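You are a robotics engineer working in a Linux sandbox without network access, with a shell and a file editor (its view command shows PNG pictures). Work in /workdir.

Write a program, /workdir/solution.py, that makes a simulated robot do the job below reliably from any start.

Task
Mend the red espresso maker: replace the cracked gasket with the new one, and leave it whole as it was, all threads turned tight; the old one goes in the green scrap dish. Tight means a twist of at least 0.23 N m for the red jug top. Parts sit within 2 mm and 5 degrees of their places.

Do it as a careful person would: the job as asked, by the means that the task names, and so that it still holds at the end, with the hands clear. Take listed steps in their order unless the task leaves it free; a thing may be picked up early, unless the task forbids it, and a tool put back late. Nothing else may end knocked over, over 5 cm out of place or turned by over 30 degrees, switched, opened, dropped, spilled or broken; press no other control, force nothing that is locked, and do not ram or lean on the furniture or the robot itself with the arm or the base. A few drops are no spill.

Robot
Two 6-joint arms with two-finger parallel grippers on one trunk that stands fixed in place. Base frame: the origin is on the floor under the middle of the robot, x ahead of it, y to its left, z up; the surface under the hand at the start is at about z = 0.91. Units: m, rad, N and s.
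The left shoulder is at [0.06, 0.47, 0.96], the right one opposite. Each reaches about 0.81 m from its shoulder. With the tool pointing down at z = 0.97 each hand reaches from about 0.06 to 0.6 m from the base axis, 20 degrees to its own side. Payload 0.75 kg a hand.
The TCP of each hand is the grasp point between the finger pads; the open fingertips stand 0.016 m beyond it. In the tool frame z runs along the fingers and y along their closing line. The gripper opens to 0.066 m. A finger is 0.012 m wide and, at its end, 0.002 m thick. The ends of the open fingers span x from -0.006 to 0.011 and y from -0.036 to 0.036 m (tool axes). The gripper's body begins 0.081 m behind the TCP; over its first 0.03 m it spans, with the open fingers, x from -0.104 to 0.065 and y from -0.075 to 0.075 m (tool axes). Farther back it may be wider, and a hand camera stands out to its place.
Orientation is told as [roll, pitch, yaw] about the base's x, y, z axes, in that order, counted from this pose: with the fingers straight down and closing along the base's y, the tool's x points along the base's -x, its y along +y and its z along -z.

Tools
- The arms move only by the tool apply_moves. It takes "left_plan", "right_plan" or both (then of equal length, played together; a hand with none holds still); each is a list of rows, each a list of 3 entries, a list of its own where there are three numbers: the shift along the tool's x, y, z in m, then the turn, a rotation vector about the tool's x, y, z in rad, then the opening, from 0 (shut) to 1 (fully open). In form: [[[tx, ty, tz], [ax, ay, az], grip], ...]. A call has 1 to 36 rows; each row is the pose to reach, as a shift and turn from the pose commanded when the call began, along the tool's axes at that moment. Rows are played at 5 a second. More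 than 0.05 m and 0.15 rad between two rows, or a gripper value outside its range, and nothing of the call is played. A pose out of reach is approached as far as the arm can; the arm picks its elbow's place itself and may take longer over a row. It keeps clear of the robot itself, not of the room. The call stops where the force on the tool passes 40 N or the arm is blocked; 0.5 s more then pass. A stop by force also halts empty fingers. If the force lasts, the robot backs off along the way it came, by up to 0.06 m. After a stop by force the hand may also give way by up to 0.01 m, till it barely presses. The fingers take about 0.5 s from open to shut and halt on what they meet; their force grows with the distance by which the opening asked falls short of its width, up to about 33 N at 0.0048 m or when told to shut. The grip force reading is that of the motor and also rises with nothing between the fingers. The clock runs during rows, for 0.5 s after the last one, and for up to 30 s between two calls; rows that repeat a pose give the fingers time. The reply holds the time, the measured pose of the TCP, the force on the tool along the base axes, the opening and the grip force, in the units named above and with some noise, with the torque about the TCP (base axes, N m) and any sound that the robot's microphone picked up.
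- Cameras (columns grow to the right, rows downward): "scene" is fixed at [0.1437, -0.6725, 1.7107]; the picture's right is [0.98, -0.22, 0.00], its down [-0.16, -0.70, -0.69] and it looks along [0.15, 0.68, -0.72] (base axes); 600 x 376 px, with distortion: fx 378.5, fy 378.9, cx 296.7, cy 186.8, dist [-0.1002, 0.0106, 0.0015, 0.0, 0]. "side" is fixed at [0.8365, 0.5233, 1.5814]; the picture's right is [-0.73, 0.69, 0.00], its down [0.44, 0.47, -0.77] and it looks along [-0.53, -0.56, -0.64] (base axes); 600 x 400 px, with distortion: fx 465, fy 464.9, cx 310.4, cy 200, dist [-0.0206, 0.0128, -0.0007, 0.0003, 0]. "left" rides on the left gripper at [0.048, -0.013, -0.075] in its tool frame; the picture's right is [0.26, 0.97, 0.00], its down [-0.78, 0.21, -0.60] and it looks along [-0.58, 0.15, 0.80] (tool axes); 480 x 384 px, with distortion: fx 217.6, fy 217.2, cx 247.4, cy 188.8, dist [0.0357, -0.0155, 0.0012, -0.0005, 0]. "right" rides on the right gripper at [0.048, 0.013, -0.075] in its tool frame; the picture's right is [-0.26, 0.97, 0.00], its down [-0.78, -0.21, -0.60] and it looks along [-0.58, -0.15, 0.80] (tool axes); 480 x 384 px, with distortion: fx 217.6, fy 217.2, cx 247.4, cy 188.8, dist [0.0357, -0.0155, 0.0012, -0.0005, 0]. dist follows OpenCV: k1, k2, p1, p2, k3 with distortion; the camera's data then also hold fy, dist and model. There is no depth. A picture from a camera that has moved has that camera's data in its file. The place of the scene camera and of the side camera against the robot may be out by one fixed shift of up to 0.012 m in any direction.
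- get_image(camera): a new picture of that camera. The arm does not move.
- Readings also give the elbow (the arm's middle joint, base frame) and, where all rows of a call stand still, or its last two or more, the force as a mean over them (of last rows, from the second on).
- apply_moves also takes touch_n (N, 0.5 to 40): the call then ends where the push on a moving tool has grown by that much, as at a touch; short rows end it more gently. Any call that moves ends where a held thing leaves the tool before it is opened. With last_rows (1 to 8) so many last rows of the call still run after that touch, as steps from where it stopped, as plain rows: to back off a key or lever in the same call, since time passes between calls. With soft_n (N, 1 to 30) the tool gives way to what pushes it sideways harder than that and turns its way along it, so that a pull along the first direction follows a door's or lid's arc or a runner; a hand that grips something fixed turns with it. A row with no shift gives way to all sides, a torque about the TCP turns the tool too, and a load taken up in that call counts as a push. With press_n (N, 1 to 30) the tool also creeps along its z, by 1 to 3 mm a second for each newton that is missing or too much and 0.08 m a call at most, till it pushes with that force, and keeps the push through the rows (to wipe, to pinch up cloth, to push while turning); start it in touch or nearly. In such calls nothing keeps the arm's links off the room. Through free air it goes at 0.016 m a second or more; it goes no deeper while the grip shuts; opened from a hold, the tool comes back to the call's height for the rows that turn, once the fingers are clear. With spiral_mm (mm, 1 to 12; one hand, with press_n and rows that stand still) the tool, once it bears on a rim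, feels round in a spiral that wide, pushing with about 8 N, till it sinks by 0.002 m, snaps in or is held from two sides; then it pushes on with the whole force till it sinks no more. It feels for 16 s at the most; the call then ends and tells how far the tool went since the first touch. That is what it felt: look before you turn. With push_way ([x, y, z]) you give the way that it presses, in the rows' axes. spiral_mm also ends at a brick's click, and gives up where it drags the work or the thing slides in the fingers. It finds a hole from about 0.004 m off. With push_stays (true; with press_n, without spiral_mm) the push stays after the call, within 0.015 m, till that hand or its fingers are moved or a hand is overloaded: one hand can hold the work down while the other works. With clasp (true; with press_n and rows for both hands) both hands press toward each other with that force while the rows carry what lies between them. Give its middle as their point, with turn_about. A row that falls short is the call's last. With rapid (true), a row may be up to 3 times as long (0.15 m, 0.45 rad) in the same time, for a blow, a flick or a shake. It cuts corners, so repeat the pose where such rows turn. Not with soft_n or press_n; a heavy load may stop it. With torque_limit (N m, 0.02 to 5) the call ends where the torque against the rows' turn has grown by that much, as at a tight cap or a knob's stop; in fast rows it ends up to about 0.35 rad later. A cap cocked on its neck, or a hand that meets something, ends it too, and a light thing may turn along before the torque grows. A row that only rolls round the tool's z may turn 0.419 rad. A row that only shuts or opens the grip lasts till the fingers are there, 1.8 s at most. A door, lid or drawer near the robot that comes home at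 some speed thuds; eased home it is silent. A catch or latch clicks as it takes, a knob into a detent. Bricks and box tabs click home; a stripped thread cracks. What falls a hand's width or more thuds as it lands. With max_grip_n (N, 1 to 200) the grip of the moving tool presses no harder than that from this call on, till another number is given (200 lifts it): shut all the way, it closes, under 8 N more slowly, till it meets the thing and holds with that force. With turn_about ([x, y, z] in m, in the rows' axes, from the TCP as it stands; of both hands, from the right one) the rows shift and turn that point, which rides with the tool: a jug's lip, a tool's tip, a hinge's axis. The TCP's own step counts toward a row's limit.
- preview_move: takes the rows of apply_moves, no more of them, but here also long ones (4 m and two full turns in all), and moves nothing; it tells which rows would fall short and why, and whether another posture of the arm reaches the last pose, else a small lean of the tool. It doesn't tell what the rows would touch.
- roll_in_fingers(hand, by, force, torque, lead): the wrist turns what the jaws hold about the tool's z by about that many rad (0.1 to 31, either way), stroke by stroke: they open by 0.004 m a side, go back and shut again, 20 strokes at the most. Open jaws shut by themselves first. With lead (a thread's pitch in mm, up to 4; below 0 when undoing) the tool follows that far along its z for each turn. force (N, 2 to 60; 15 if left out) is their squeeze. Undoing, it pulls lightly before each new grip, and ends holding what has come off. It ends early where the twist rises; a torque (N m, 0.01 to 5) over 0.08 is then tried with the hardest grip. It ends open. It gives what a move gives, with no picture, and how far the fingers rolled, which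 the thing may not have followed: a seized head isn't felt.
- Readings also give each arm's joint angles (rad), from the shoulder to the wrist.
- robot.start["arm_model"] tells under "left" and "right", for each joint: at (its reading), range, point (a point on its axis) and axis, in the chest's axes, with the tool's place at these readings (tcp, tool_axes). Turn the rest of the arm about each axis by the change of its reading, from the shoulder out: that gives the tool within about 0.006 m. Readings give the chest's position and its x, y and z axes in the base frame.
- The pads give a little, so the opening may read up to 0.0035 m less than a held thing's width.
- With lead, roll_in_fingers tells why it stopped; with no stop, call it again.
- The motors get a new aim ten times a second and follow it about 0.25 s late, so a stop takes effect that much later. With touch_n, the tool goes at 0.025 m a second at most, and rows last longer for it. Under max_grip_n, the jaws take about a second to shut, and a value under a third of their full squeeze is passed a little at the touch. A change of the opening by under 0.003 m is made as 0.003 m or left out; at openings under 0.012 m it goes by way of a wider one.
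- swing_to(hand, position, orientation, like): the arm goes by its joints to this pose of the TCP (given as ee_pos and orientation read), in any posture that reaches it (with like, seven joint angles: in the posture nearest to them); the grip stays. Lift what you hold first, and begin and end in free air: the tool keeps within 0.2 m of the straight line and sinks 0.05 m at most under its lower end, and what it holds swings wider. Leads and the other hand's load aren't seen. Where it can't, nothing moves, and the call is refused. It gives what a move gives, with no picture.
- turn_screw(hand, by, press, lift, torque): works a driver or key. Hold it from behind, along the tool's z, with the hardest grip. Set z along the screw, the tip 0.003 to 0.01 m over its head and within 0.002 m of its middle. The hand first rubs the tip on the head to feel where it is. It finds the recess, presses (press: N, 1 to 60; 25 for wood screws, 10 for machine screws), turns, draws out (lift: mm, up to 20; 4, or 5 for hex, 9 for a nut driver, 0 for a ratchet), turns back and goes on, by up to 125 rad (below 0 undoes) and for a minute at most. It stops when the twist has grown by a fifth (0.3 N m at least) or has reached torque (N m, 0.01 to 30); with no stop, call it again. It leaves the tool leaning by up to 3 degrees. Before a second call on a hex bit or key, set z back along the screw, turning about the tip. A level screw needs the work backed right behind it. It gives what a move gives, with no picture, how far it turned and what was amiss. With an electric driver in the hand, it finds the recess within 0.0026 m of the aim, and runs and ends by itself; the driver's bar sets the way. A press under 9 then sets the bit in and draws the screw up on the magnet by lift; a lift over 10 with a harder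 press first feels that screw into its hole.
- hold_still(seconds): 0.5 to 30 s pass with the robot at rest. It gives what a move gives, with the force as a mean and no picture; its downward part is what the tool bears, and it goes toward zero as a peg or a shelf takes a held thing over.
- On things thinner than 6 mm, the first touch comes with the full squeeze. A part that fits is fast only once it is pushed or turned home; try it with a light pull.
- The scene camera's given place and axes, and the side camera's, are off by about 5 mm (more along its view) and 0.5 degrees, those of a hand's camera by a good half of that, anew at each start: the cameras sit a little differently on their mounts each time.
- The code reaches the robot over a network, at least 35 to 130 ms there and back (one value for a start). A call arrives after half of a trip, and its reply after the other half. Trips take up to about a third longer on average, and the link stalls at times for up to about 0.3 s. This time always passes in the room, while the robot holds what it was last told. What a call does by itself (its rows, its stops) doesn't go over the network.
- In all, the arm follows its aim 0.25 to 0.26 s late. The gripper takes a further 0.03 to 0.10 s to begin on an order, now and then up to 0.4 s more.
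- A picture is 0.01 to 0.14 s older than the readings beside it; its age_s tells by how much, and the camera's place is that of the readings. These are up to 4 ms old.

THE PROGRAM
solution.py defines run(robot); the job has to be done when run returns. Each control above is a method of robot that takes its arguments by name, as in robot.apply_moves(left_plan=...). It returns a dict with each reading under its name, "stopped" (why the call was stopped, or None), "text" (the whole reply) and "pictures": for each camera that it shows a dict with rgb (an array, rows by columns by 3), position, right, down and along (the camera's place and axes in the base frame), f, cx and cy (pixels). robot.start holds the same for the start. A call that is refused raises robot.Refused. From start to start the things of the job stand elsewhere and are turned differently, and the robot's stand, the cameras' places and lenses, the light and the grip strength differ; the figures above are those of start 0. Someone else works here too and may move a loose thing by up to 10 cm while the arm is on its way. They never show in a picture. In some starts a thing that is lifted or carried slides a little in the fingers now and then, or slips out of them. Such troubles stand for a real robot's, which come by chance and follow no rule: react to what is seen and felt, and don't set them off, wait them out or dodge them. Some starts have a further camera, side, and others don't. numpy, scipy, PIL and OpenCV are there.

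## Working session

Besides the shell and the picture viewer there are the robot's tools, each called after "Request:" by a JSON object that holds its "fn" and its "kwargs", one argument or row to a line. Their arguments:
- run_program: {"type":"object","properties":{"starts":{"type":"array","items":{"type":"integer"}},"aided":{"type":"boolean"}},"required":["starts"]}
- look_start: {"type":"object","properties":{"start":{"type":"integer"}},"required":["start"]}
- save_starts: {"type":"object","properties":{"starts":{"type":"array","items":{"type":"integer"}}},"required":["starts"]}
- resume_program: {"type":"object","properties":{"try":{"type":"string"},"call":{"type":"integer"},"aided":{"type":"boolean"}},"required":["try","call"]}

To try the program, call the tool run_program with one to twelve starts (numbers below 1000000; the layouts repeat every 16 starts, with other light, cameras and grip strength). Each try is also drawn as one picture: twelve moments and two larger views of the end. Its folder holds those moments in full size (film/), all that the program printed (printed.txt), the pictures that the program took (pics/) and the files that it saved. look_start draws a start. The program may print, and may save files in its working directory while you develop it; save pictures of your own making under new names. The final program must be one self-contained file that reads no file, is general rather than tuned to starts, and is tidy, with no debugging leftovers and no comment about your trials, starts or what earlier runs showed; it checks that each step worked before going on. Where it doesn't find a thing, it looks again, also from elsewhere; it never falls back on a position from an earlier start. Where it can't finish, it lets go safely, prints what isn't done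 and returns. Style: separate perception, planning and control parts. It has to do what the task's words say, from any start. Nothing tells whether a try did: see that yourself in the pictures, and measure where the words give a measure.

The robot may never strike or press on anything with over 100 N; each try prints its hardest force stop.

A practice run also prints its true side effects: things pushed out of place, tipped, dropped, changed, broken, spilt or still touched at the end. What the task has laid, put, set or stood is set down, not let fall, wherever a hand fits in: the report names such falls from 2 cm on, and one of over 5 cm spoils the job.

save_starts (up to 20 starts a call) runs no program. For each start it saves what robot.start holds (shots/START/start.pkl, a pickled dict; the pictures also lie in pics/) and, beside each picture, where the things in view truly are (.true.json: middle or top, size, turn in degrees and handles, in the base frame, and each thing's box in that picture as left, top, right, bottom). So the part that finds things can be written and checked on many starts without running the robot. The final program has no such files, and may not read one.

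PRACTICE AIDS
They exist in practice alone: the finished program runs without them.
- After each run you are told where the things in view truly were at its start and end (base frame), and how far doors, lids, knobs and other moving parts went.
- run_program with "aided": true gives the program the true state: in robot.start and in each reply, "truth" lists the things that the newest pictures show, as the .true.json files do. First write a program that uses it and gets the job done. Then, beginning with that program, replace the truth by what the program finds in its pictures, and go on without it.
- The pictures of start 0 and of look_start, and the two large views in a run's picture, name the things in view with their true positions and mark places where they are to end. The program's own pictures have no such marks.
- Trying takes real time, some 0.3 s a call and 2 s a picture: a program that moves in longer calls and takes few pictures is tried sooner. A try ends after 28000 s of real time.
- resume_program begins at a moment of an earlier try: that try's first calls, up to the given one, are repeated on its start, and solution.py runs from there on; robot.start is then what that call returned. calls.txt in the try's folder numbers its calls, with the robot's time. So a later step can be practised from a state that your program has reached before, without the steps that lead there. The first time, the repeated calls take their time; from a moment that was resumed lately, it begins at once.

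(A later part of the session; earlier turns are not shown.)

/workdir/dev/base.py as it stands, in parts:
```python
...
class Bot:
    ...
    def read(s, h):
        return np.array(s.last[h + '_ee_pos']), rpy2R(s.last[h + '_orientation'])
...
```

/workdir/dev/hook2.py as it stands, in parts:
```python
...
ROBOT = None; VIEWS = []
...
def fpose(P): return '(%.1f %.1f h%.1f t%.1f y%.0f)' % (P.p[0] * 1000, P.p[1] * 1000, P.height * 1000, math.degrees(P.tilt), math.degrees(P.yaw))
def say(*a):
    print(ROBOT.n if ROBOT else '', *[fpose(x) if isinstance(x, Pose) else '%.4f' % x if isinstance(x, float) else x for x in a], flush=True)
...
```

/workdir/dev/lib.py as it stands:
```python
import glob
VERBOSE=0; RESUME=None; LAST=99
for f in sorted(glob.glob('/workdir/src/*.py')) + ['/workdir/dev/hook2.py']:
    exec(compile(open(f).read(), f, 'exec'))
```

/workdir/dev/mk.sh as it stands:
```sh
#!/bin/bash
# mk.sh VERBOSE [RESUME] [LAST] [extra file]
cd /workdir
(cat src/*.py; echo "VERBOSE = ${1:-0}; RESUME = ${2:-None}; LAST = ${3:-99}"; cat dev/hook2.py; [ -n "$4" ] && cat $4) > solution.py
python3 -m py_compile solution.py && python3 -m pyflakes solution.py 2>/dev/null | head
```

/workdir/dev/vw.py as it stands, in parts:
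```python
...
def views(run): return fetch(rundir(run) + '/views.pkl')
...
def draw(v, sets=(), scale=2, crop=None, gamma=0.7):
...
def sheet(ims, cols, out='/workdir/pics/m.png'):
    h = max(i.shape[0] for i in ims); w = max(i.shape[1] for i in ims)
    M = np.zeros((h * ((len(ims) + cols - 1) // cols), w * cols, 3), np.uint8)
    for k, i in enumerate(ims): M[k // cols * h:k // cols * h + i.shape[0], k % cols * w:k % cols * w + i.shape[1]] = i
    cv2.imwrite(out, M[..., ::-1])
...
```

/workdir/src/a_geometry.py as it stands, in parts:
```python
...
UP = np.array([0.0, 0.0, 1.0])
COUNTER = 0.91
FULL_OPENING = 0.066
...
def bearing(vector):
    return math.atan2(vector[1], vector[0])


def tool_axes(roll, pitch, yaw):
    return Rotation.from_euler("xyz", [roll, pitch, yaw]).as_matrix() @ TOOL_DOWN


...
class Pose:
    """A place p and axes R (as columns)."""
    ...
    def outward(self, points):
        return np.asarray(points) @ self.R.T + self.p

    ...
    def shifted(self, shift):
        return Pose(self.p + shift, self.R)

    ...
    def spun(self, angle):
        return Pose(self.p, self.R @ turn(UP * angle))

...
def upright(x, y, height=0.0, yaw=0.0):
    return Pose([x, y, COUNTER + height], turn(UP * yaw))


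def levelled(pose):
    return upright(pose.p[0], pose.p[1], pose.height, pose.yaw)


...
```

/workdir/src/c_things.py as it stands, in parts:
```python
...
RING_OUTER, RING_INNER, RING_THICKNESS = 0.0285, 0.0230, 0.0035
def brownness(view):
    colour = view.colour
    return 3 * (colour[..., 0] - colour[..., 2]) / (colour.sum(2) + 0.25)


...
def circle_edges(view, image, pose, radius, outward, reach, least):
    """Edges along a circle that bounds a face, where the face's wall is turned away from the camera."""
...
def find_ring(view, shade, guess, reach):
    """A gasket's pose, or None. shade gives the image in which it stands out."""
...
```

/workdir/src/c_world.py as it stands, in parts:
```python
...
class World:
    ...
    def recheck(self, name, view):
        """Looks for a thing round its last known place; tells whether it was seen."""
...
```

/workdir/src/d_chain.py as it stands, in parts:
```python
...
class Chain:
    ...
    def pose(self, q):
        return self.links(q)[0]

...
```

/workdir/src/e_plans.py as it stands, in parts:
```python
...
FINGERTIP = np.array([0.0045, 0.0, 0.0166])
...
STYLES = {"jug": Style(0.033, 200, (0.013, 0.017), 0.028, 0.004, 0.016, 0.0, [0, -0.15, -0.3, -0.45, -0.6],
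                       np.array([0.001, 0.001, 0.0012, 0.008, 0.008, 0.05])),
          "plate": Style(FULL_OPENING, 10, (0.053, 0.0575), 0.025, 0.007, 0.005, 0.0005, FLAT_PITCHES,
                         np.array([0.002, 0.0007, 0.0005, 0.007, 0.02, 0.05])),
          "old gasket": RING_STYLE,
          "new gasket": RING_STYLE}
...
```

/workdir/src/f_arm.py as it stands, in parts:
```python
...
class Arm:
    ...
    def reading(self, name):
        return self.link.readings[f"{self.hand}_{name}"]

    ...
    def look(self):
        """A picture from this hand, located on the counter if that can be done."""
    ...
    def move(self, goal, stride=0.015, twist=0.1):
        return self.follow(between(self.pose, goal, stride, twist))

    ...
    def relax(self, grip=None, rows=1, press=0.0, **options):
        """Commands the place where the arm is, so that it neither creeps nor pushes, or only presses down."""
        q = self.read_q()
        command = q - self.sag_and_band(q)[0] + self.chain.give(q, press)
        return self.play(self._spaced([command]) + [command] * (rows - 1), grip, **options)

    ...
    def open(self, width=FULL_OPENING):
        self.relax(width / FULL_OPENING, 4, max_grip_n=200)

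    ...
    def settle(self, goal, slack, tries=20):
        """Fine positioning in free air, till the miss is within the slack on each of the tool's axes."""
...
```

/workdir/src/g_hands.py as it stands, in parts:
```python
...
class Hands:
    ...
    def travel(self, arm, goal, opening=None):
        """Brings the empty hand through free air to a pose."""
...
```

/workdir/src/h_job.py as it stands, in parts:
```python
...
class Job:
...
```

View /workdir/pics/m.png

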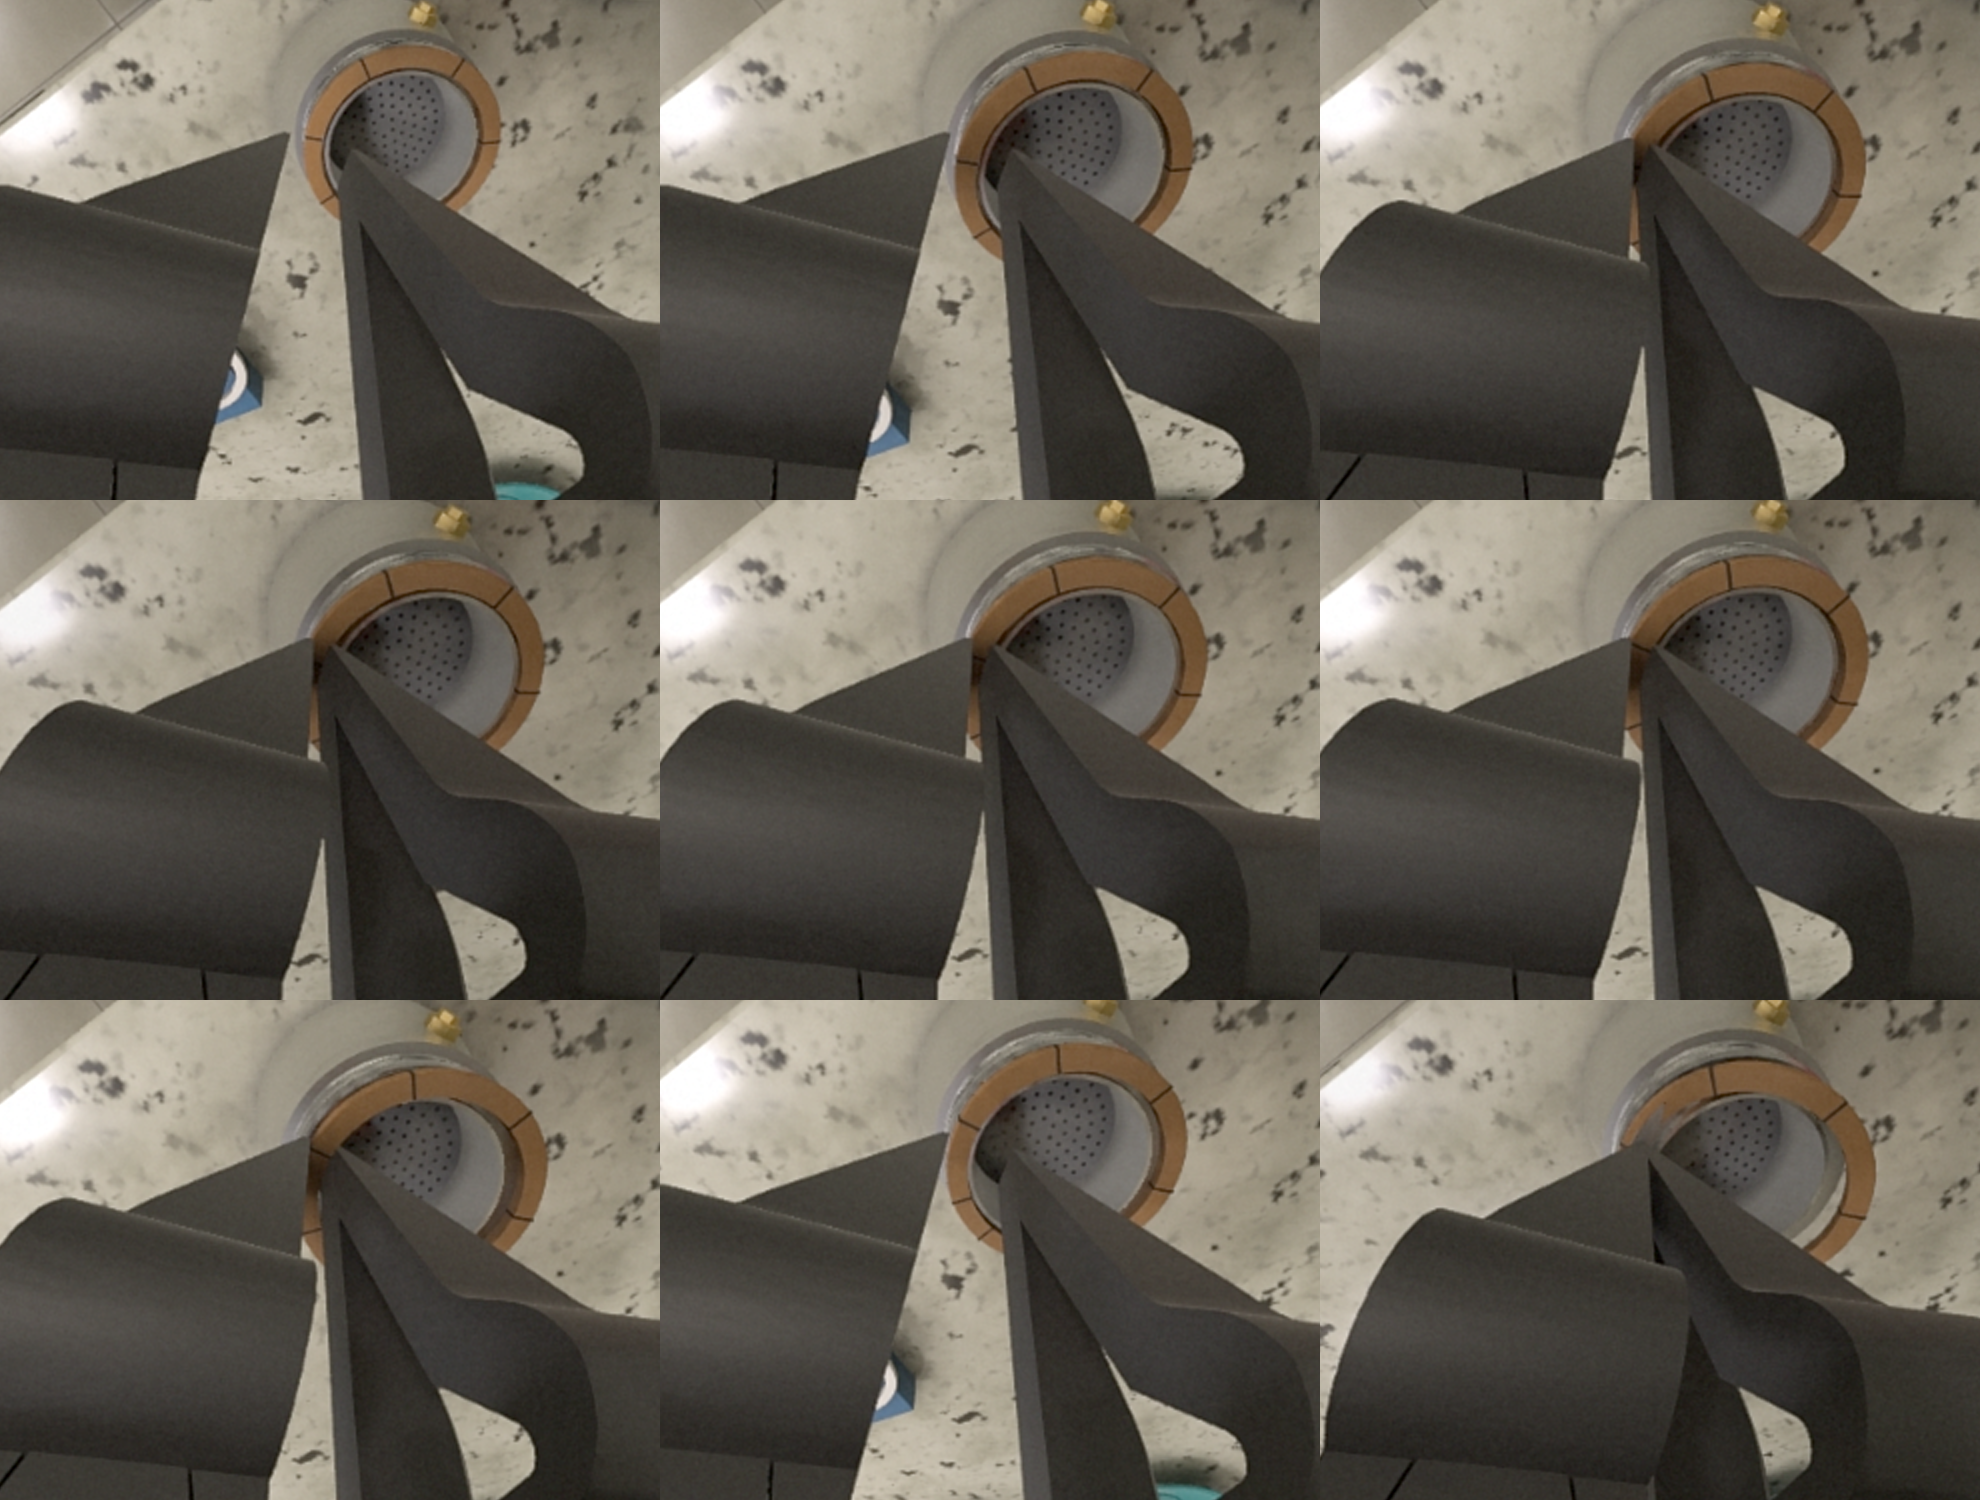

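```bash
cd /workdir; ls runs; for f in e15 e16 e17 e18; do echo "--- $f"; head -c 1800 dev/$f.py; done; for r in 018 019 020 021 022; do echo "== $r"; grep -i -n "ring\|gasket\|grip" runs/${r}_*/printed.txt | head -12 | cut -c1-220; done
```

```text
002_start0
003_start0
004_start0
005_start0
006_start0
007_start0
008_start0
009_start0
010_start0
011_start0
012_start0
013_start0
014_start0
015_start0
016_start0
017_start0
018_start0
019_start0
020_start0
021_start0
022_start0
023_start0
024_start0
025_start0
026_start0
027_start0
028_start0
028_start1
028_start2
028_start3
028_start4
028_start5
028_start6
028_start7
029_start10
029_start11
029_start12
029_start13
029_start14
029_start15
029_start8
029_start9
030_start0
031_start0
032_start0
033_start0
--- e15
RESUME = ('012', 8)
TIP = np.array([0.0045, 0, 0.0166])
def explore(robot, seen):
    link, cm, L, R, look = rejoin(robot, seen)
    pot = upright(0.3806, 0.127); az = bearing(pot.p - L.chain.shoulder)
    Rt = tool_axes(0, 0, az)
    def at(c, h, Rt=Rt, tip=TIP): return Pose(np.r_[c[:2], COUNTER + h] - Rt @ tip, Rt)
    def settle(goal, slack):
        n = len(robot.log); ok = L.settle(goal, slack); print('settle', ok, len(robot.log) - n, fmt(L.miss(goal)))
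    def ring(shade, guess, *names):
        v = look(L, *names); p = find_ring(v, shade, guess, 0.02)
        print('ring', p and fpose(p), 'in hand', p and fpose(L.pose.inverse() @ p), spot_ring.score, find_ring.share); return p
    FINE = np.array([0.002, 0.0007, 0.0005, 0.007, 0.02, 0.05])
    L.move(at(pot.p, 0.072)); old = ring(brownness, upright(0.3806, 0.127, 0.0625))
    settle(at(old.p, 0.068), FINE * 2)
    goal = at(old.p, 0.060); settle(goal, FINE); old = ring(brownness, old)
    here = L.pose
    for force in (2, 5, 10):
        L.relax(0.0, 8, max_grip_n=force); rep(L, 'shut %s' % force); p = ring(brownness, old)
        L.move(here.shifted(UP * 0.008), 0.003); rep(L, 'lifted'); p = ring(brownness, old.shifted(UP * 0.006), 'crack', 'funnel', 'boiler'); look(R)
        if p is not None and p.p[2] > old.p[2] + 0.004: break
        L.relax(1.0, 4); settle(goal, FINE)
    for force in (5, 10, 20):
        L.relax(0.0, 8, max_grip_n=force); rep(L, 'shut %s' % force); p = ring(brownness, old.shifted(UP * 0.006))
--- e16
RESUME = ('012', 8)
TIP = np.array([0.0045, 0, 0.0166])
def explore(robot, seen):
    link, cm, L, R, look = rejoin(robot, seen)
    pot = upright(0.3806, 0.127); az = bearing(pot.p - L.chain.shoulder)
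    Rt = tool_axes(0, 0, az)
    def at(c, h, Rt=Rt, tip=TIP): return Pose(np.r_[c[:2], COUNTER + h] - Rt @ tip, Rt)
    def settle(goal, slack):
        n = len(robot.log); ok = L.settle(goal, slack); print('settle', ok, len(robot.log) - n, fmt(L.miss(goal)))
    def ring(shade, guess, *names):
        v = look(L, *names); p = find_ring(v, shade, guess, 0.02)
        print('ring', p and fpose(p), 'in hand', p and fpose(L.pose.inverse() @ p)); return p
    FINE = np.array([0.002, 0.0007, 0.0005, 0.007, 0.02, 0.05])
    L.move(at(pot.p, 0.072)); old = ring(brownness, upright(0.3806, 0.127, 0.0625))
    for h in (0.0585, 0.0575, 0.0565, 0.055, 0.053):
        print('== height', h)
        old = ring(brownness, upright(0.3806, 0.127, 0.0625))
        settle(at(old.p, 0.066), FINE * 2)
        goal = at(old.p, h); settle(goal, FINE)
        here = L.pose
        L.relax(0.0, 8, max_grip_n=6); rep(L, 'shut'); p = ring(brownness, old)
        for up in (0.003, 0.007):
            why = L.move(here.shifted(UP * up), 0.003); rep(L, 'lifted %s' % why); p = ring(brownness, old.shifted(UP * up), 'crack', 'funnel', 'boiler')
            if why: break
        else:
            settle(here, FINE)
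        L.relax(1.0, 4)
--- e17
RESUME = ('012', 8)
TIP = np.array([0.0045, 0, 0.0166])
def explore(robot, seen):
    link, cm, L, R, look = rejoin(robot, seen)
    pot = upright(0.3806, 0.127); az = bearing(pot.p - L.chain.shoulder)
    Rt = tool_axes(0, 0, az)
    def at(c, h, Rt=Rt, tip=TIP): return Pose(np.r_[c[:2], COUNTER + h] - Rt @ tip, Rt)
    def settle(goal, slack):
        n = len(robot.log); ok = L.settle(goal, slack, 8); print('settle', ok, len(robot.log) - n, fmt(L.miss(goal)))
    def ring(shade, guess, *names):
        v = look(L, *names); p = find_ring(v, shade, guess, 0.02)
        print('ring', p and fpose(p), 'in hand', p and fpose(L.pose.inverse() @ p)); return p
    FINE = np.array([0.002, 0.0007, 0.0005, 0.007, 0.02, 0.05])
    L.move(at(pot.p, 0.072)); old = ring(brownness, upright(0.3806, 0.127, 0.0625))
    for h, o, f in ((0.059, 0.053, 5), (0.059, 0.050, 5), (0.059, 0.046, 5), (0.060, 0.050, 5), (0.059, 0.050, 15)):
        print('== height', h, o, f)
        old = ring(brownness, upright(0.3806, 0.127, 0.0625)) or old
        settle(at(old.p, 0.066), FINE * 2)
        goal = at(old.p, h); settle(goal, FINE)
        here = L.pose
        L.relax(o / FULL_OPENING, 8, max_grip_n=f); rep(L, 'shut'); p = ring(brownness, old)
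        for up in (0.0015, 0.004, 0.012):
            why = L.move(here.shifted(UP * up), 0.003); rep(L, 'lifted %s' % (why and why[:50])); p = ring(brownness, old.shifted(UP * up), 'crack', 'funnel')
            if why: break
        settle(here.shifted(UP * 0.004), FINE)
        L.relax(1.0, 4)
--- e18
RESUME = ('012', 8)
TIP = np.array([0.0045, 0, 0.0166])
def explore(robot, seen):
    link, cm, L, R, look = rejoin(robot, seen)
    pot = upright(0.3806, 0.127); az = bearing(pot.p - L.chain.shoulder)
    Rt = tool_axes(0, 0.115, az); print('corners', (Rt @ np.array([[0.00937, 0, 0.01717], [-0.00052, 0, 0.01604]]).T)[2])
    def at(c, h, Rt=Rt, tip=TIP): return Pose(np.r_[c[:2], COUNTER + h] - Rt @ tip, Rt)
    def wall(ring, depth): return Pose(ring.p - UP * depth + Rt[:, 1] * -0.0255 - Rt @ TIP, Rt)
    def settle(goal, slack):
        n = len(robot.log); ok = L.settle(goal, slack, 12); print('settle', ok, len(robot.log) - n, fmt(L.miss(goal)))
    def ring(shade, guess, *names):
        v = look(L, *names); p = find_ring(v, shade, guess, 0.02, (0.005, 0.005, 0.004, 0.1, 0.1, 0))
        print('ring', p and fpose(p), 'in hand', p and fpose(L.pose.inverse() @ p)); return p
    FINE = np.array([0.002, 0.0007, 0.0003, 0.01, 0.02, 0.05])
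    L.move(at(pot.p, 0.075)); old = ring(brownness, upright(0.3806, 0.127, 0.0625))
    for d, f in ((0.0013, 5), (0.0013, 15), (0.0008, 5), (0.0018, 5)):
        print('== height', d, f)
        L.move(wall(old, -0.006), grip=0.016 / FULL_OPENING)
        old = ring(brownness, upright(0.3806, 0.127, 0.0625)) or old
        settle(wall(old, -0.003), FINE * 2); old = ring(brownness, upright(0.3806, 0.127, 0.0625)) or old
        goal = wall(old, d); settle(goal, FINE)
        here = L.pose
        L.relax(0, 8, max_grip_n=f); rep(L, 'shut'); p = ring(brownness, old)
        for up in (0.003, 0.012):
            why = L.move(here.shifted(UP * up), 0.003); rep(L, 'lifted %s' % (why and why[:50])); p = ring(brownness, old.shifted(UP * up), 'crack', 'funnel')
            if why: break
        else: settle(here.shifted(UP * 0.004), FINE * 2); == 018
35:      truth cracked gasket [0.379, 0.119, 0.971] -119.0 0 [0.969, 0.973] [0.057, 0.057, 0.004]
50:      truth cracked gasket [0.379, 0.119, 0.971] -119.0 0 [0.969, 0.973] [0.057, 0.057, 0.004]
58:      truth cracked gasket [0.379, 0.119, 0.971] -119.0 0 [0.969, 0.973] [0.057, 0.057, 0.004]
== 019
18:ring [380.9 127.  971.9] tilt 0.4 yaw 0.0 in hand [ 3.4  0.4 22.3] tilt 179.9 yaw 133.1 0.9993695616722107 0.9411764705882353
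22:ring [381.  127.  971.8] tilt 0.5 yaw 0.0 in hand [ 4.1  0.1 14.9] tilt 179.5 yaw 133.1 0.9994555115699768 0.9411764705882353
25:ring [381.  127.4 972.2] tilt 0.9 yaw 0.0 in hand [ 4.   0.1 14.8] tilt 179.5 yaw 133.1 0.999650239944458 0.9166666666666666
30:      truth cracked gasket [0.379, 0.119, 0.971] -123.0 0 [0.969, 0.973] [0.057, 0.057, 0.004]
31:ring [381.6 127.1 971.5] tilt 0.4 yaw 0.0 in hand [ 3.5  0.3 24.2] tilt 178.7 yaw 133.1 0.9361431002616882 1.0
36:ring [381.2 127.  972.2] tilt 0.8 yaw -0.0 in hand [ 5.2 -0.2 14.8] tilt 179.5 yaw 133.0 0.9997748136520386 1.0
41:      truth cracked gasket [0.38, 0.119, 0.971] -125.0 0 [0.969, 0.973] [0.057, 0.057, 0.004]
42:ring [381.4 127.1 971.9] tilt 1.0 yaw -0.0 in hand [ 3.   0.7 26.3] tilt 178.5 yaw 133.0 0.8249015212059021 1.0
47:ring [380.8 126.7 972.1] tilt 0.6 yaw 0.0 in hand [ 4.1  0.1 14. ] tilt 179.2 yaw 133.1 0.999544620513916 0.8928571428571429
52:      truth cracked gasket [0.379, 0.119, 0.971] -125.0 0 [0.969, 0.973] [0.057, 0.057, 0.004]
53:ring [380.8 127.1 972.5] tilt 1.7 yaw 0.0 in hand [ 2.2 -0.5 19.7] tilt 179.8 yaw 133.2 0.8005082607269287 0.9032258064516129
58:ring [380.7 126.8 972.1] tilt 1.5 yaw 0.0 in hand [ 3.9 -0.  15.1] tilt 179.3 yaw 133.0 0.9173896312713623 0.9176470588235294
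== 020
18:ring [380.9 127.  971.8] tilt 0.3 yaw 0.0 in hand [ 3.4  0.9 23. ] tilt 179.9 yaw 133.2
21:ring [380.9 127.  972. ] tilt 0.4 yaw 0.0 in hand [ 3.3  0.8 22.9] tilt 179.9 yaw 133.2
26:ring [380.8 126.9 972.2] tilt 0.6 yaw 0.0 in hand [ 5.2 -0.  13.6] tilt 179.9 yaw 133.1
31:      truth cracked gasket [0.379, 0.119, 0.971] -120.0 0 [0.969, 0.973] [0.057, 0.057, 0.004]
32:ring [381.1 127.3 972. ] tilt 0.0 yaw 0.0 in hand [ 5.6 -0.2 19.8] tilt 179.5 yaw 133.1
35:ring [381.3 127.1 972. ] tilt 0.4 yaw 0.0 in hand [ 5.4 -0.1 19.9] tilt 179.2 yaw 133.1
40:ring [381.2 127.  972.2] tilt 0.6 yaw -0.0 in hand [ 5.5 -0.1 11.8] tilt 179.5 yaw 133.0
45:      truth cracked gasket [0.381, 0.119, 0.973] -125.0 0 [0.971, 0.975] [0.057, 0.057, 0.004]
46:ring [384.5 128.9 967.3] tilt 16.1 yaw 0.2 in hand [ 5.4  3.5 23.6] tilt 163.7 yaw 132.8
51:      truth cracked gasket [0.381, 0.119, 0.971] -124.0 0 [0.969, 0.973] [0.057, 0.057, 0.004]
52:ring [382.3 127.9 971.3] tilt 2.6 yaw -0.0 in hand [ 6.2  1.8 20.5] tilt 177.5 yaw 133.0
55:ring [382.4 127.9 972. ] tilt 0.4 yaw -0.0 in hand [ 6.2  1.8 19.7] tilt 179.6 yaw 133.0
== 021
18:ring [380.9 127.  972. ] tilt 0.3 yaw 0.0 in hand [ 3.4  0.7 21.5] tilt 179.9 yaw 133.1
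21:ring [380.9 127.  972. ] tilt 0.4 yaw 0.0 in hand [ 3.4  0.6 21.4] tilt 179.9 yaw 133.1
26:ring [381.1 126.9 971.8] tilt 0.4 yaw -0.0 in hand [ 4.5  0.1 14.1] tilt 179.7 yaw 133.0
30:      truth cracked gasket [0.378, 0.12, 0.972] -120.0 1 [0.97, 0.974] [0.057, 0.057, 0.004]
31:ring [382.3 127.8 968.2] tilt 4.9 yaw 0.1 in hand [ 2.7  1.1 19.8] tilt 174.0 yaw 132.9
35:ring [380.3 127.  971.9] tilt 1.0 yaw 0.0 in hand [ 4.6 -0.  17.5] tilt 179.4 yaw 133.2
40:ring [380.4 127.1 972.1] tilt 1.1 yaw 0.0 in hand [ 5.2  0.1 12.6] tilt 179.3 yaw 133.2
44:      truth cracked gasket [0.378, 0.119, 0.971] -125.0 0 [0.969, 0.973] [0.057, 0.057, 0.004]
45:ring [381.2 127.2 969.9] tilt 1.0 yaw 0.0 in hand [ 3.2  0.3 15.7] tilt 178.2 yaw 133.1
49:      truth cracked gasket [0.378, 0.119, 0.973] -125.0 0 [0.971, 0.974] [0.057, 0.057, 0.004]
50:ring [382.1 127.6 967.7] tilt 11.7 yaw 0.1 in hand [ 3.6  1.9 22. ] tilt 167.8 yaw 133.0
54:ring [380.6 126.9 972. ] tilt 1.5 yaw 0.0 in hand [ 4.1  0.1 17.9] tilt 179.1 yaw 133.2
== 022
19:ring [381.  127.1 972. ] tilt 0.7 yaw 0.0 in hand [ 2.4  0.7 26.3] tilt 173.9 yaw 133.0
22:ring [381.  127.3 972. ] tilt 0.8 yaw -0.0 in hand [ 3.5 27.1 18.7] tilt 173.6 yaw 133.1
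25:ring [381.1 127.5 971.9] tilt 0.7 yaw -0.0 in hand [ 4.  25.8 19.2] tilt 173.7 yaw 133.1
29:ring [384.6 127.2 967.7] tilt 4.1 yaw 0.0 in hand [ 2.3 28.  19.2] tilt 169.6 yaw 132.7
33:      truth cracked gasket [0.381, 0.116, 0.976] -124.0 2 [0.973, 0.978] [0.057, 0.057, 0.004]
34:ring [384.9 126.7 972.1] tilt 4.2 yaw 0.0 in hand [ 2.3 28.  18.7] tilt 169.4 yaw 132.8
38:      truth cracked gasket [0.381, 0.117, 0.982] -124.0 1 [0.979, 0.984] [0.057, 0.057, 0.004]
39:ring [384.5 127.5 978. ] tilt 4.3 yaw 0.0 in hand [ 2.2 28.1 18.9] tilt 168.9 yaw 132.5
44:ring [381.9 123.6 973.1] tilt 3.7 yaw 0.1 in hand [-0.8 23.3 22. ] tilt 177.1 yaw 132.8
47:ring [382.1 123.7 972.5] tilt 3.1 yaw 0.0 in hand [ 2.  25.6 20.8] tilt 177.6 yaw 132.9
51:ring [383.9 124.2 969.2] tilt 3.4 yaw 0.1 in hand [ 3.7 27.4 18.6] tilt 171.2 yaw 132.6
55:      truth cracked gasket [0.381, 0.114, 0.975] -123.0 1 [0.973, 0.978] [0.057, 0.057, 0.004]
```

```bash
cd /workdir; grep -v "^ring\|truth\|^settle" runs/022_start0/printed.txt | cut -c1-170 | head -40
cat > dev/x2.py <<'E'
def experiment(job):
    hands, world = job.hands, job.world; arm = job.arms['left']; name = 'old gasket'; style = STYLES[name]
    spin = bearing(world.places[name].p - arm.chain.shoulder) - world.places[name].yaw
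    def grip(pitch, depth):
        axes = tool_axes(0, pitch, 0)
        return Pose([0,0,0]).spun(spin) @ Pose(np.array([0, -0.0255, -depth]) - axes @ FINGERTIP, axes)
    def see():
        v = arm.look(); world.recheck(name, v); p = world.places[name]; return p, upright(p.p[0], p.p[1], 0.0625, p.yaw)
    def tr(k):
        t = [t for t in ROBOT.truth if k in t['name']]; return t and (t[0]['centre'], t[0]['yaw'], t[0]['tilt'])
    hands.travel(arm, (levelled(world.places[name]) @ grip(0.115, 0)).shifted(UP * 0.03), 0.014)
    p, ring = see(); pitch = 0.115
    arm.move(ring @ grip(pitch, -0.006)); arm.settle(ring @ grip(pitch, -0.004), 3 * style.slack); p, ring = see()
    for depth in (-0.0006, -0.0003, 0, 0.0003, 0.0006, 0.0009, 0.0012, 0.0015, 0.0018):
        ok = arm.settle(ring @ grip(pitch, depth), style.slack, 8)
        h0 = arm.pose.outward(FINGERTIP)[2] - COUNTER; here = arm.pose
        arm.relax(0.0042 / FULL_OPENING, 4); w = arm.opening; f = arm.reading('grasp_force')
        h1 = arm.pose.outward(FINGERTIP)[2] - COUNTER
        say('depth', depth, 'h0 %.2f h1 %.2f' % (h0 * 1000, h1 * 1000), 'width %.1f' % (w * 1000), 'F', f)
        if 0.0043 < w < 0.0056:
            arm.move(here.shifted(UP * 0.0015), 0.001); w2 = arm.opening; p, _ = see()
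            say('    lifted %.2f' % ((arm.pose.outward(FINGERTIP)[2] - COUNTER) * 1000), 'width %.1f' % (w2 * 1000), p, tr('cracked'), tr('boiler'), tr('funnel'))
        arm.open(0.014)
        if w > 0.0056: break
    see()
Job.steps = lambda job: [('x', lambda: experiment(job))] * 20
E
dev/mk.sh 0 '("032",3)' 3 dev/x2.py
```

```text
jug [381.3 120.3 910. ] tilt 0.0 yaw 0.0
swing left n 1 t 1.5 q [ 0.33 -0.21  1.5   0.    1.85  0.03] dq [ 7. 26. -1.  1.  3. 10.] [-0.4 -1.1 -0.6] mm [-0.02 -0.02  0.09] deg F [5.4, -2.6, 5.1] T [0.0, 0.11, 0.0
  located True 294 [ 1.   1.  -2.5] mm [ 5.83 -3.07  0.82] deg
swing left n 3 t 3.7 q [0.73 0.15 1.06 0.12 1.94 0.05] dq [-5. -3. 17. -2. -7. -0.] [0.1 0.8 0.1] mm [-0.12  0.01  0.39] deg F [-5.9, 5.7, -5.1] T [0.04, -0.06, 0.03] o 0
  located True 789 [-3.2 -4.3 -5.1] mm [ 4.19 -4.72  1.25] deg
mount [ 0.5 -3.9  2.8] mm [-0.36  0.   -0.18] deg
swing right n 5 t 6.4 q [ 0.7  -0.02  1.29  0.    1.87  0.  ] dq [-5. -1. 12.  0.  2.  2.] [0.6 0.2 0.7] mm [ 0.32 -0.11 -0.08] deg F [-4.8, -3.2, -5.3] T [-0.17, 0.15, -
  located True 575 [ 2.6 -3.6 10. ] mm [0.43 1.49 2.49] deg
swing right n 7 t 8.9 q [ 1.03  0.5   0.56 -0.03  2.06  0.07] dq [-3. -3. 20.  0. -9. -6.] [ 0.3 -0.5  0. ] mm [-0.05 -0.2  -0.01] deg F [-5.8, -10.3, -8.6] T [0.16, -0.0
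=== RESUMED
  located True 1037 [ 6.7 -3.5 10.7] mm [-0.17  1.39  2.76] deg
mount [ 4.3  0.1 -5. ] mm [ 0.11 -0.07  0.01] deg
jug [381.2 123.9 910. ] tilt 0.0 yaw -0.0 1.006708842054045 0.6185185185185185
jug [381.2 123.9 910. ] tilt 0.0 yaw 44.0
errors [ 1.69  0.47 -0.25 -6.28 -0.87  0.37] [-3.9  1.6  1.4]
errors [-0.5  -0.43  0.77  1.53  0.58 -2.41] [8.  8.3 3. ]
corners [-0.016 -0.016]
  located True 485 surprise [ 0.4  0.4 -0.8] mm [0.04 0.06 0.12] deg
== height 0.0013 5
  located True 385 surprise [-0.3 -0.  -0.2] mm [ 0.05 -0.08  0.04] deg
  located True 209 surprise [-0.1  0.2 -0. ] mm [-0.03  0.07 -0.02] deg
shut left n 21 t 292.1 q [0.84 0.53 1.05 0.12 1.7  0.04] dq [ 1. 26.  5. -2.  0.  2.]  F [3.6, -3.4, 0.6] T [0.11, 0.12, -0.01] o 0.0051 7.3 None
  located True 173 surprise [0.1 0.1 0. ] mm [ 0.   -0.03 -0.03] deg
lifted None left n 23 t 293.6 q [0.84 0.53 1.03 0.12 1.71 0.04] dq [ 1. 21. 12. -5. -5.  5.]  F [-4.8, 5.6, -3.8] T [-0.14, -0.07, -0.01] o 0.0051 7.8 None
  located True 175 surprise [-0.1 -0.1  0.1] mm [-0.01 -0.   -0.04] deg
lifted None left n 25 t 295.5 q [0.84 0.53 1.01 0.12 1.73 0.04] dq [  1.  13.  22.  -4. -10.  -0.]  F [-4.4, 4.4, -3.4] T [-0.08, -0.16, 0.0] o 0.0051 6.8 None
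  located True 194 surprise [ 0.1 -0.  -0.1] mm [ 0.01 -0.06  0.06] deg
== height 0.0013 15
  located True 222 surprise [-0.  -0.  -0.1] mm [0.04 0.03 0.03] deg
  located True 217 surprise [0.1 0.1 0.1] mm [-0.04  0.03  0.02] deg
shut left n 48 t 328.6 q [0.84 0.54 1.03 0.12 1.7  0.04] dq [-0. 25.  5. -0. -1. -0.]  F [1.1, -2.1, 0.2] T [0.07, 0.06, 0.0] o 0.0043 17.2 None
  located True 180 surprise [-0.1 -0.   0.1] mm [ 0.02 -0.01 -0.01] deg
lifted None left n 50 t 330.3 q [0.84 0.54 1.02 0.12 1.7  0.04] dq [ 0. 18. 15. -2. -9. -0.]  F [-5.1, 5.4, -3.7] T [-0.13, -0.08, 0.02] o 0.0043 16.8 None
  located True 191 surprise [-0.1  0.1  0.6] mm [-0.01  0.01 -0.  ] deg
lifted None left n 52 t 332.1 q [0.84 0.54 0.99 0.12 1.74 0.04] dq [ 1.  8.  9. -1. -4.  1.]  F [-4.8, 7.0, -2.2] T [-0.09, -0.01, 0.01] o 0.0043 17.4 None
  located True 222 surprise [ 0.2  0.  -0.7] mm [-0.02  0.04  0.02] deg
== height 0.0008 5
  located True 218 surprise [-0.1 -0.1  0. ] mm [-0.   -0.02 -0.05] deg
  located True 212 surprise [0.1 0.2 0. ] mm [ 0.02 -0.02  0.  ] deg
shut left n 76 t 367.2 q [0.84 0.54 1.02 0.11 1.71 0.04] dq [-0. 26.  4. -0. -0. -0.]  F [-0.8, 1.8, -0.7] T [-0.02, 0.03, 0.02] o 0.0044 10.9 None
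```

Request:
{"fn": "resume_program", "kwargs": {
  "try": "032_start0",
  "call": 136,
  "aided": true
}}

```text
start 0: the program ran to its end; ended at 319 s after 87 calls; force stops 0; side effects: none; picture: runs/034_start0/film.png
truly, at the start (base frame, m): two-cup boiler middle [0.379, 0.115, 0.939], turned -136.0 degrees; new gasket middle [0.442, -0.023, 0.932], turned -96.0 degrees; red jug top middle [0.387, 0.123, 1.013], turned -136.0 degrees; scrap top [0.485, 0.299, 0.914], turned 148.0 degrees; green scrap dish middle [0.485, 0.299, 0.919], turned 148.0 degrees; spares box middle [0.442, -0.023, 0.92], turned -96.0 degrees; kitchen scale tare button middle [0.664, 0.185, 0.929], slid to -0.0 (shut 0.0, open 0.002)
truly, at the end (base frame, m): two-cup boiler middle [0.373, 0.119, 0.939], turned -145.0 degrees; two-cup funnel middle [0.374, 0.118, 0.944], turned -148.0 degrees; new gasket middle [0.442, -0.023, 0.932], turned -96.0 degrees; filter plate middle [0.364, 0.369, 0.913], turned -99.0 degrees; red jug top middle [0.36, 0.245, 0.963], turned -77.0 degrees; cracked gasket middle [0.375, 0.119, 0.971], turned -148.0 degrees; scrap top [0.485, 0.299, 0.914], turned 148.0 degrees; spares box middle [0.442, -0.023, 0.92], turned -96.0 degrees; green scrap dish middle [0.485, 0.299, 0.919], turned 148.0 degrees; kitchen scale tare button middle [0.664, 0.185, 0.929], slid to -0.0 (shut 0.0, open 0.002); pantry cupboard drawer middle [0.54, 0.285, 0.781], slid to 0.0 (shut 0.0, open 0.475); saucer middle [0.7, 0.05, 0.918], turned -90.0 degrees; top cutlery unit drawer middle [0.54, -0.148, 0.78], slid to 0.0 (shut 0.0, open 0.475); saucer middle [0.68, -0.09, 0.918], turned -90.0 degrees; kitchen scale middle [0.75, 0.24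, 0.919], turned -90.0 degrees
truly, parts that move: kitchen scale tare button slides from 0 (shut) to 2 (open) mm: -0 at the start, -0 to -0 on the way, -0 at the end; pantry cupboard drawer slides from 0 (shut) to 475 (open) mm: 0 at the start, 0 to 0 on the way, 0 at the end; top cutlery unit drawer slides from 0 (shut) to 475 (open) mm: 0 at the start, 0 to 0 on the way, 0 at the end
136 == STEP 3 x pics 0 0s clock 197.7000
152 depth -0.0006 h0 63.14 h1 63.16 width 4.4 F 1.7000
154     lifted 66.86 width 3.9 (375.3 127.6 h65.7 t3.3 y18) ([0.374, 0.121, 0.971], -144.0, 0) ([0.373, 0.121, 0.939], -142.0, 0) ([0.374, 0.121, 0.944], -144.0, 0)
158 depth -0.0003 h0 62.62 h1 62.58 width 4.4 F 2.6000
160     lifted 64.32 width 3.7 (374.8 126.9 h67.1 t4.1 y18) ([0.374, 0.121, 0.971], -145.0, 0) ([0.373, 0.121, 0.939], -143.0, 0) ([0.374, 0.121, 0.944], -145.0, 0)
168    settle True 7 [ 0.9  0.2 -0. ] mm [-0.2 -0.8 -0.1] deg
169 depth 0 h0 62.45 h1 62.47 width 4.3 F 2.9000
178    settle False 8 [-0.1  0.1  0.4] mm [ 0.4 -0.3 -0.1] deg
179 depth 0.0003 h0 62.69 h1 62.87 width 4.6 F 0.1000
181     lifted 67.13 width 4.6 (374.5 125.9 h68.4 t5.2 y18) ([0.374, 0.12, 0.971], -146.0, 0) ([0.373, 0.121, 0.939], -143.0, 0) ([0.374, 0.12, 0.944], -146.0, 0)
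190    settle False 8 [-0.2  0.3  0.7] mm [ 0.2 -0.6 -0.1] deg
191 depth 0.0006 h0 62.68 h1 61.82 width 5.3 F 0.1000
193     lifted 67.09 width 5.3 (374.8 126.3 h67.2 t4.1 y18) ([0.374, 0.12, 0.971], -146.0, 0) ([0.373, 0.121, 0.939], -143.0, 0) ([0.374, 0.12, 0.944], -146.0, 0)
196 depth 0.0009 h0 61.72 h1 61.79 width 4.1 F 33.3000
204    settle True 7 [ 0.  -0.6  0.1] mm [-0.2 -0.8  0.1] deg
205 depth 0.0012 h0 61.51 h1 61.77 width 4.9 F 2.9000
207     lifted 65.89 width 4.9 (377.1 128.5 h66.4 t2.9 y18) ([0.374, 0.121, 0.975], -147.0, 1) ([0.373, 0.121, 0.939], -143.0, 0) ([0.374, 0.12, 0.944], -147.0, 0)
213 depth 0.0015 h0 61.18 h1 62.26 width 4.8 F 4.2000
215     lifted 62.51 width 4.8 (374.4 125.9 h66.7 t1.3 y18) ([0.374, 0.12, 0.972], -148.0, 0) ([0.373, 0.121, 0.939], -143.0, 0) ([0.373, 0.12, 0.944], -146.0, 0)
219 depth 0.0018 h0 60.72 h1 61.14 width 5.4 F 6.0000
221     lifted 65.12 width 5.4 (376.1 125.7 h67.7 t4.4 y18) ([0.375, 0.12, 0.974], -149.0, 4) ([0.373, 0.119, 0.939], -145.0, 0) ([0.373, 0.118, 0.947], -148.0, 3)
223 == DONE pics 10 183s
```

```bash
cd /workdir; cat > dev/r3.py <<'E'
exec(open('dev/vw.py').read().split("if __name__")[0])
vs = views('034')
ims=[]
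for v in vs:
    g = upright(0.375,0.1275,0.0625)
    p = find_ring(v, brownness, g, 0.015)
    print(v.n, v.opening, fpose(p), fpose(v.tool))
    image = brownness(v)
    sets=[]
    for radius, outward in ((RING_OUTER, 1), (RING_INNER, -1)):
        pts, pix, nor, n = circle_edges(v, image, p, radius, outward, 2, 0.06)
        sets.append((p.outward(pts), (0,255,0)))
    im = draw(v, sets, scale=4, crop=(g.p, 300))
    ims.append(im)
sheet(ims[:6],3)
E
python3 dev/r3.py
```

```text
141 0.0139 (375.5 127.7 h62.0 t1.5 y0) (357.0 104.6 h106.2 t172.9 y132)
147 0.0139 (375.5 127.9 h62.3 t0.8 y-0) (361.2 104.8 h82.6 t172.4 y133)
154 0.0039 (375.1 127.4 h66.3 t3.6 y-0) (361.6 106.1 h82.7 t172.7 y133)
160 0.0037 (375.4 127.3 h65.5 t2.8 y-0) (361.3 105.9 h80.2 t172.7 y133)
181 0.0046 (375.5 126.4 h65.7 t3.0 y-0) (361.2 105.5 h83.1 t173.3 y133)
193 0.0053 (375.7 126.9 h64.7 t2.4 y-0) (360.6 106.0 h83.0 t172.8 y133)
207 0.0049 (377.6 128.8 h65.1 t2.3 y0) (361.9 106.1 h81.8 t172.7 y133)
215 0.0048 (375.1 126.3 h65.0 t0.5 y0) (361.4 105.0 h78.4 t172.7 y133)
221 0.0054 (378.0 127.3 h62.9 t1.4 y-0) (362.0 105.7 h81.0 t172.7 y133)
223 0.0143 (376.2 125.5 h62.9 t2.0 y0) (362.2 105.3 h81.4 t172.9 y133)
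```

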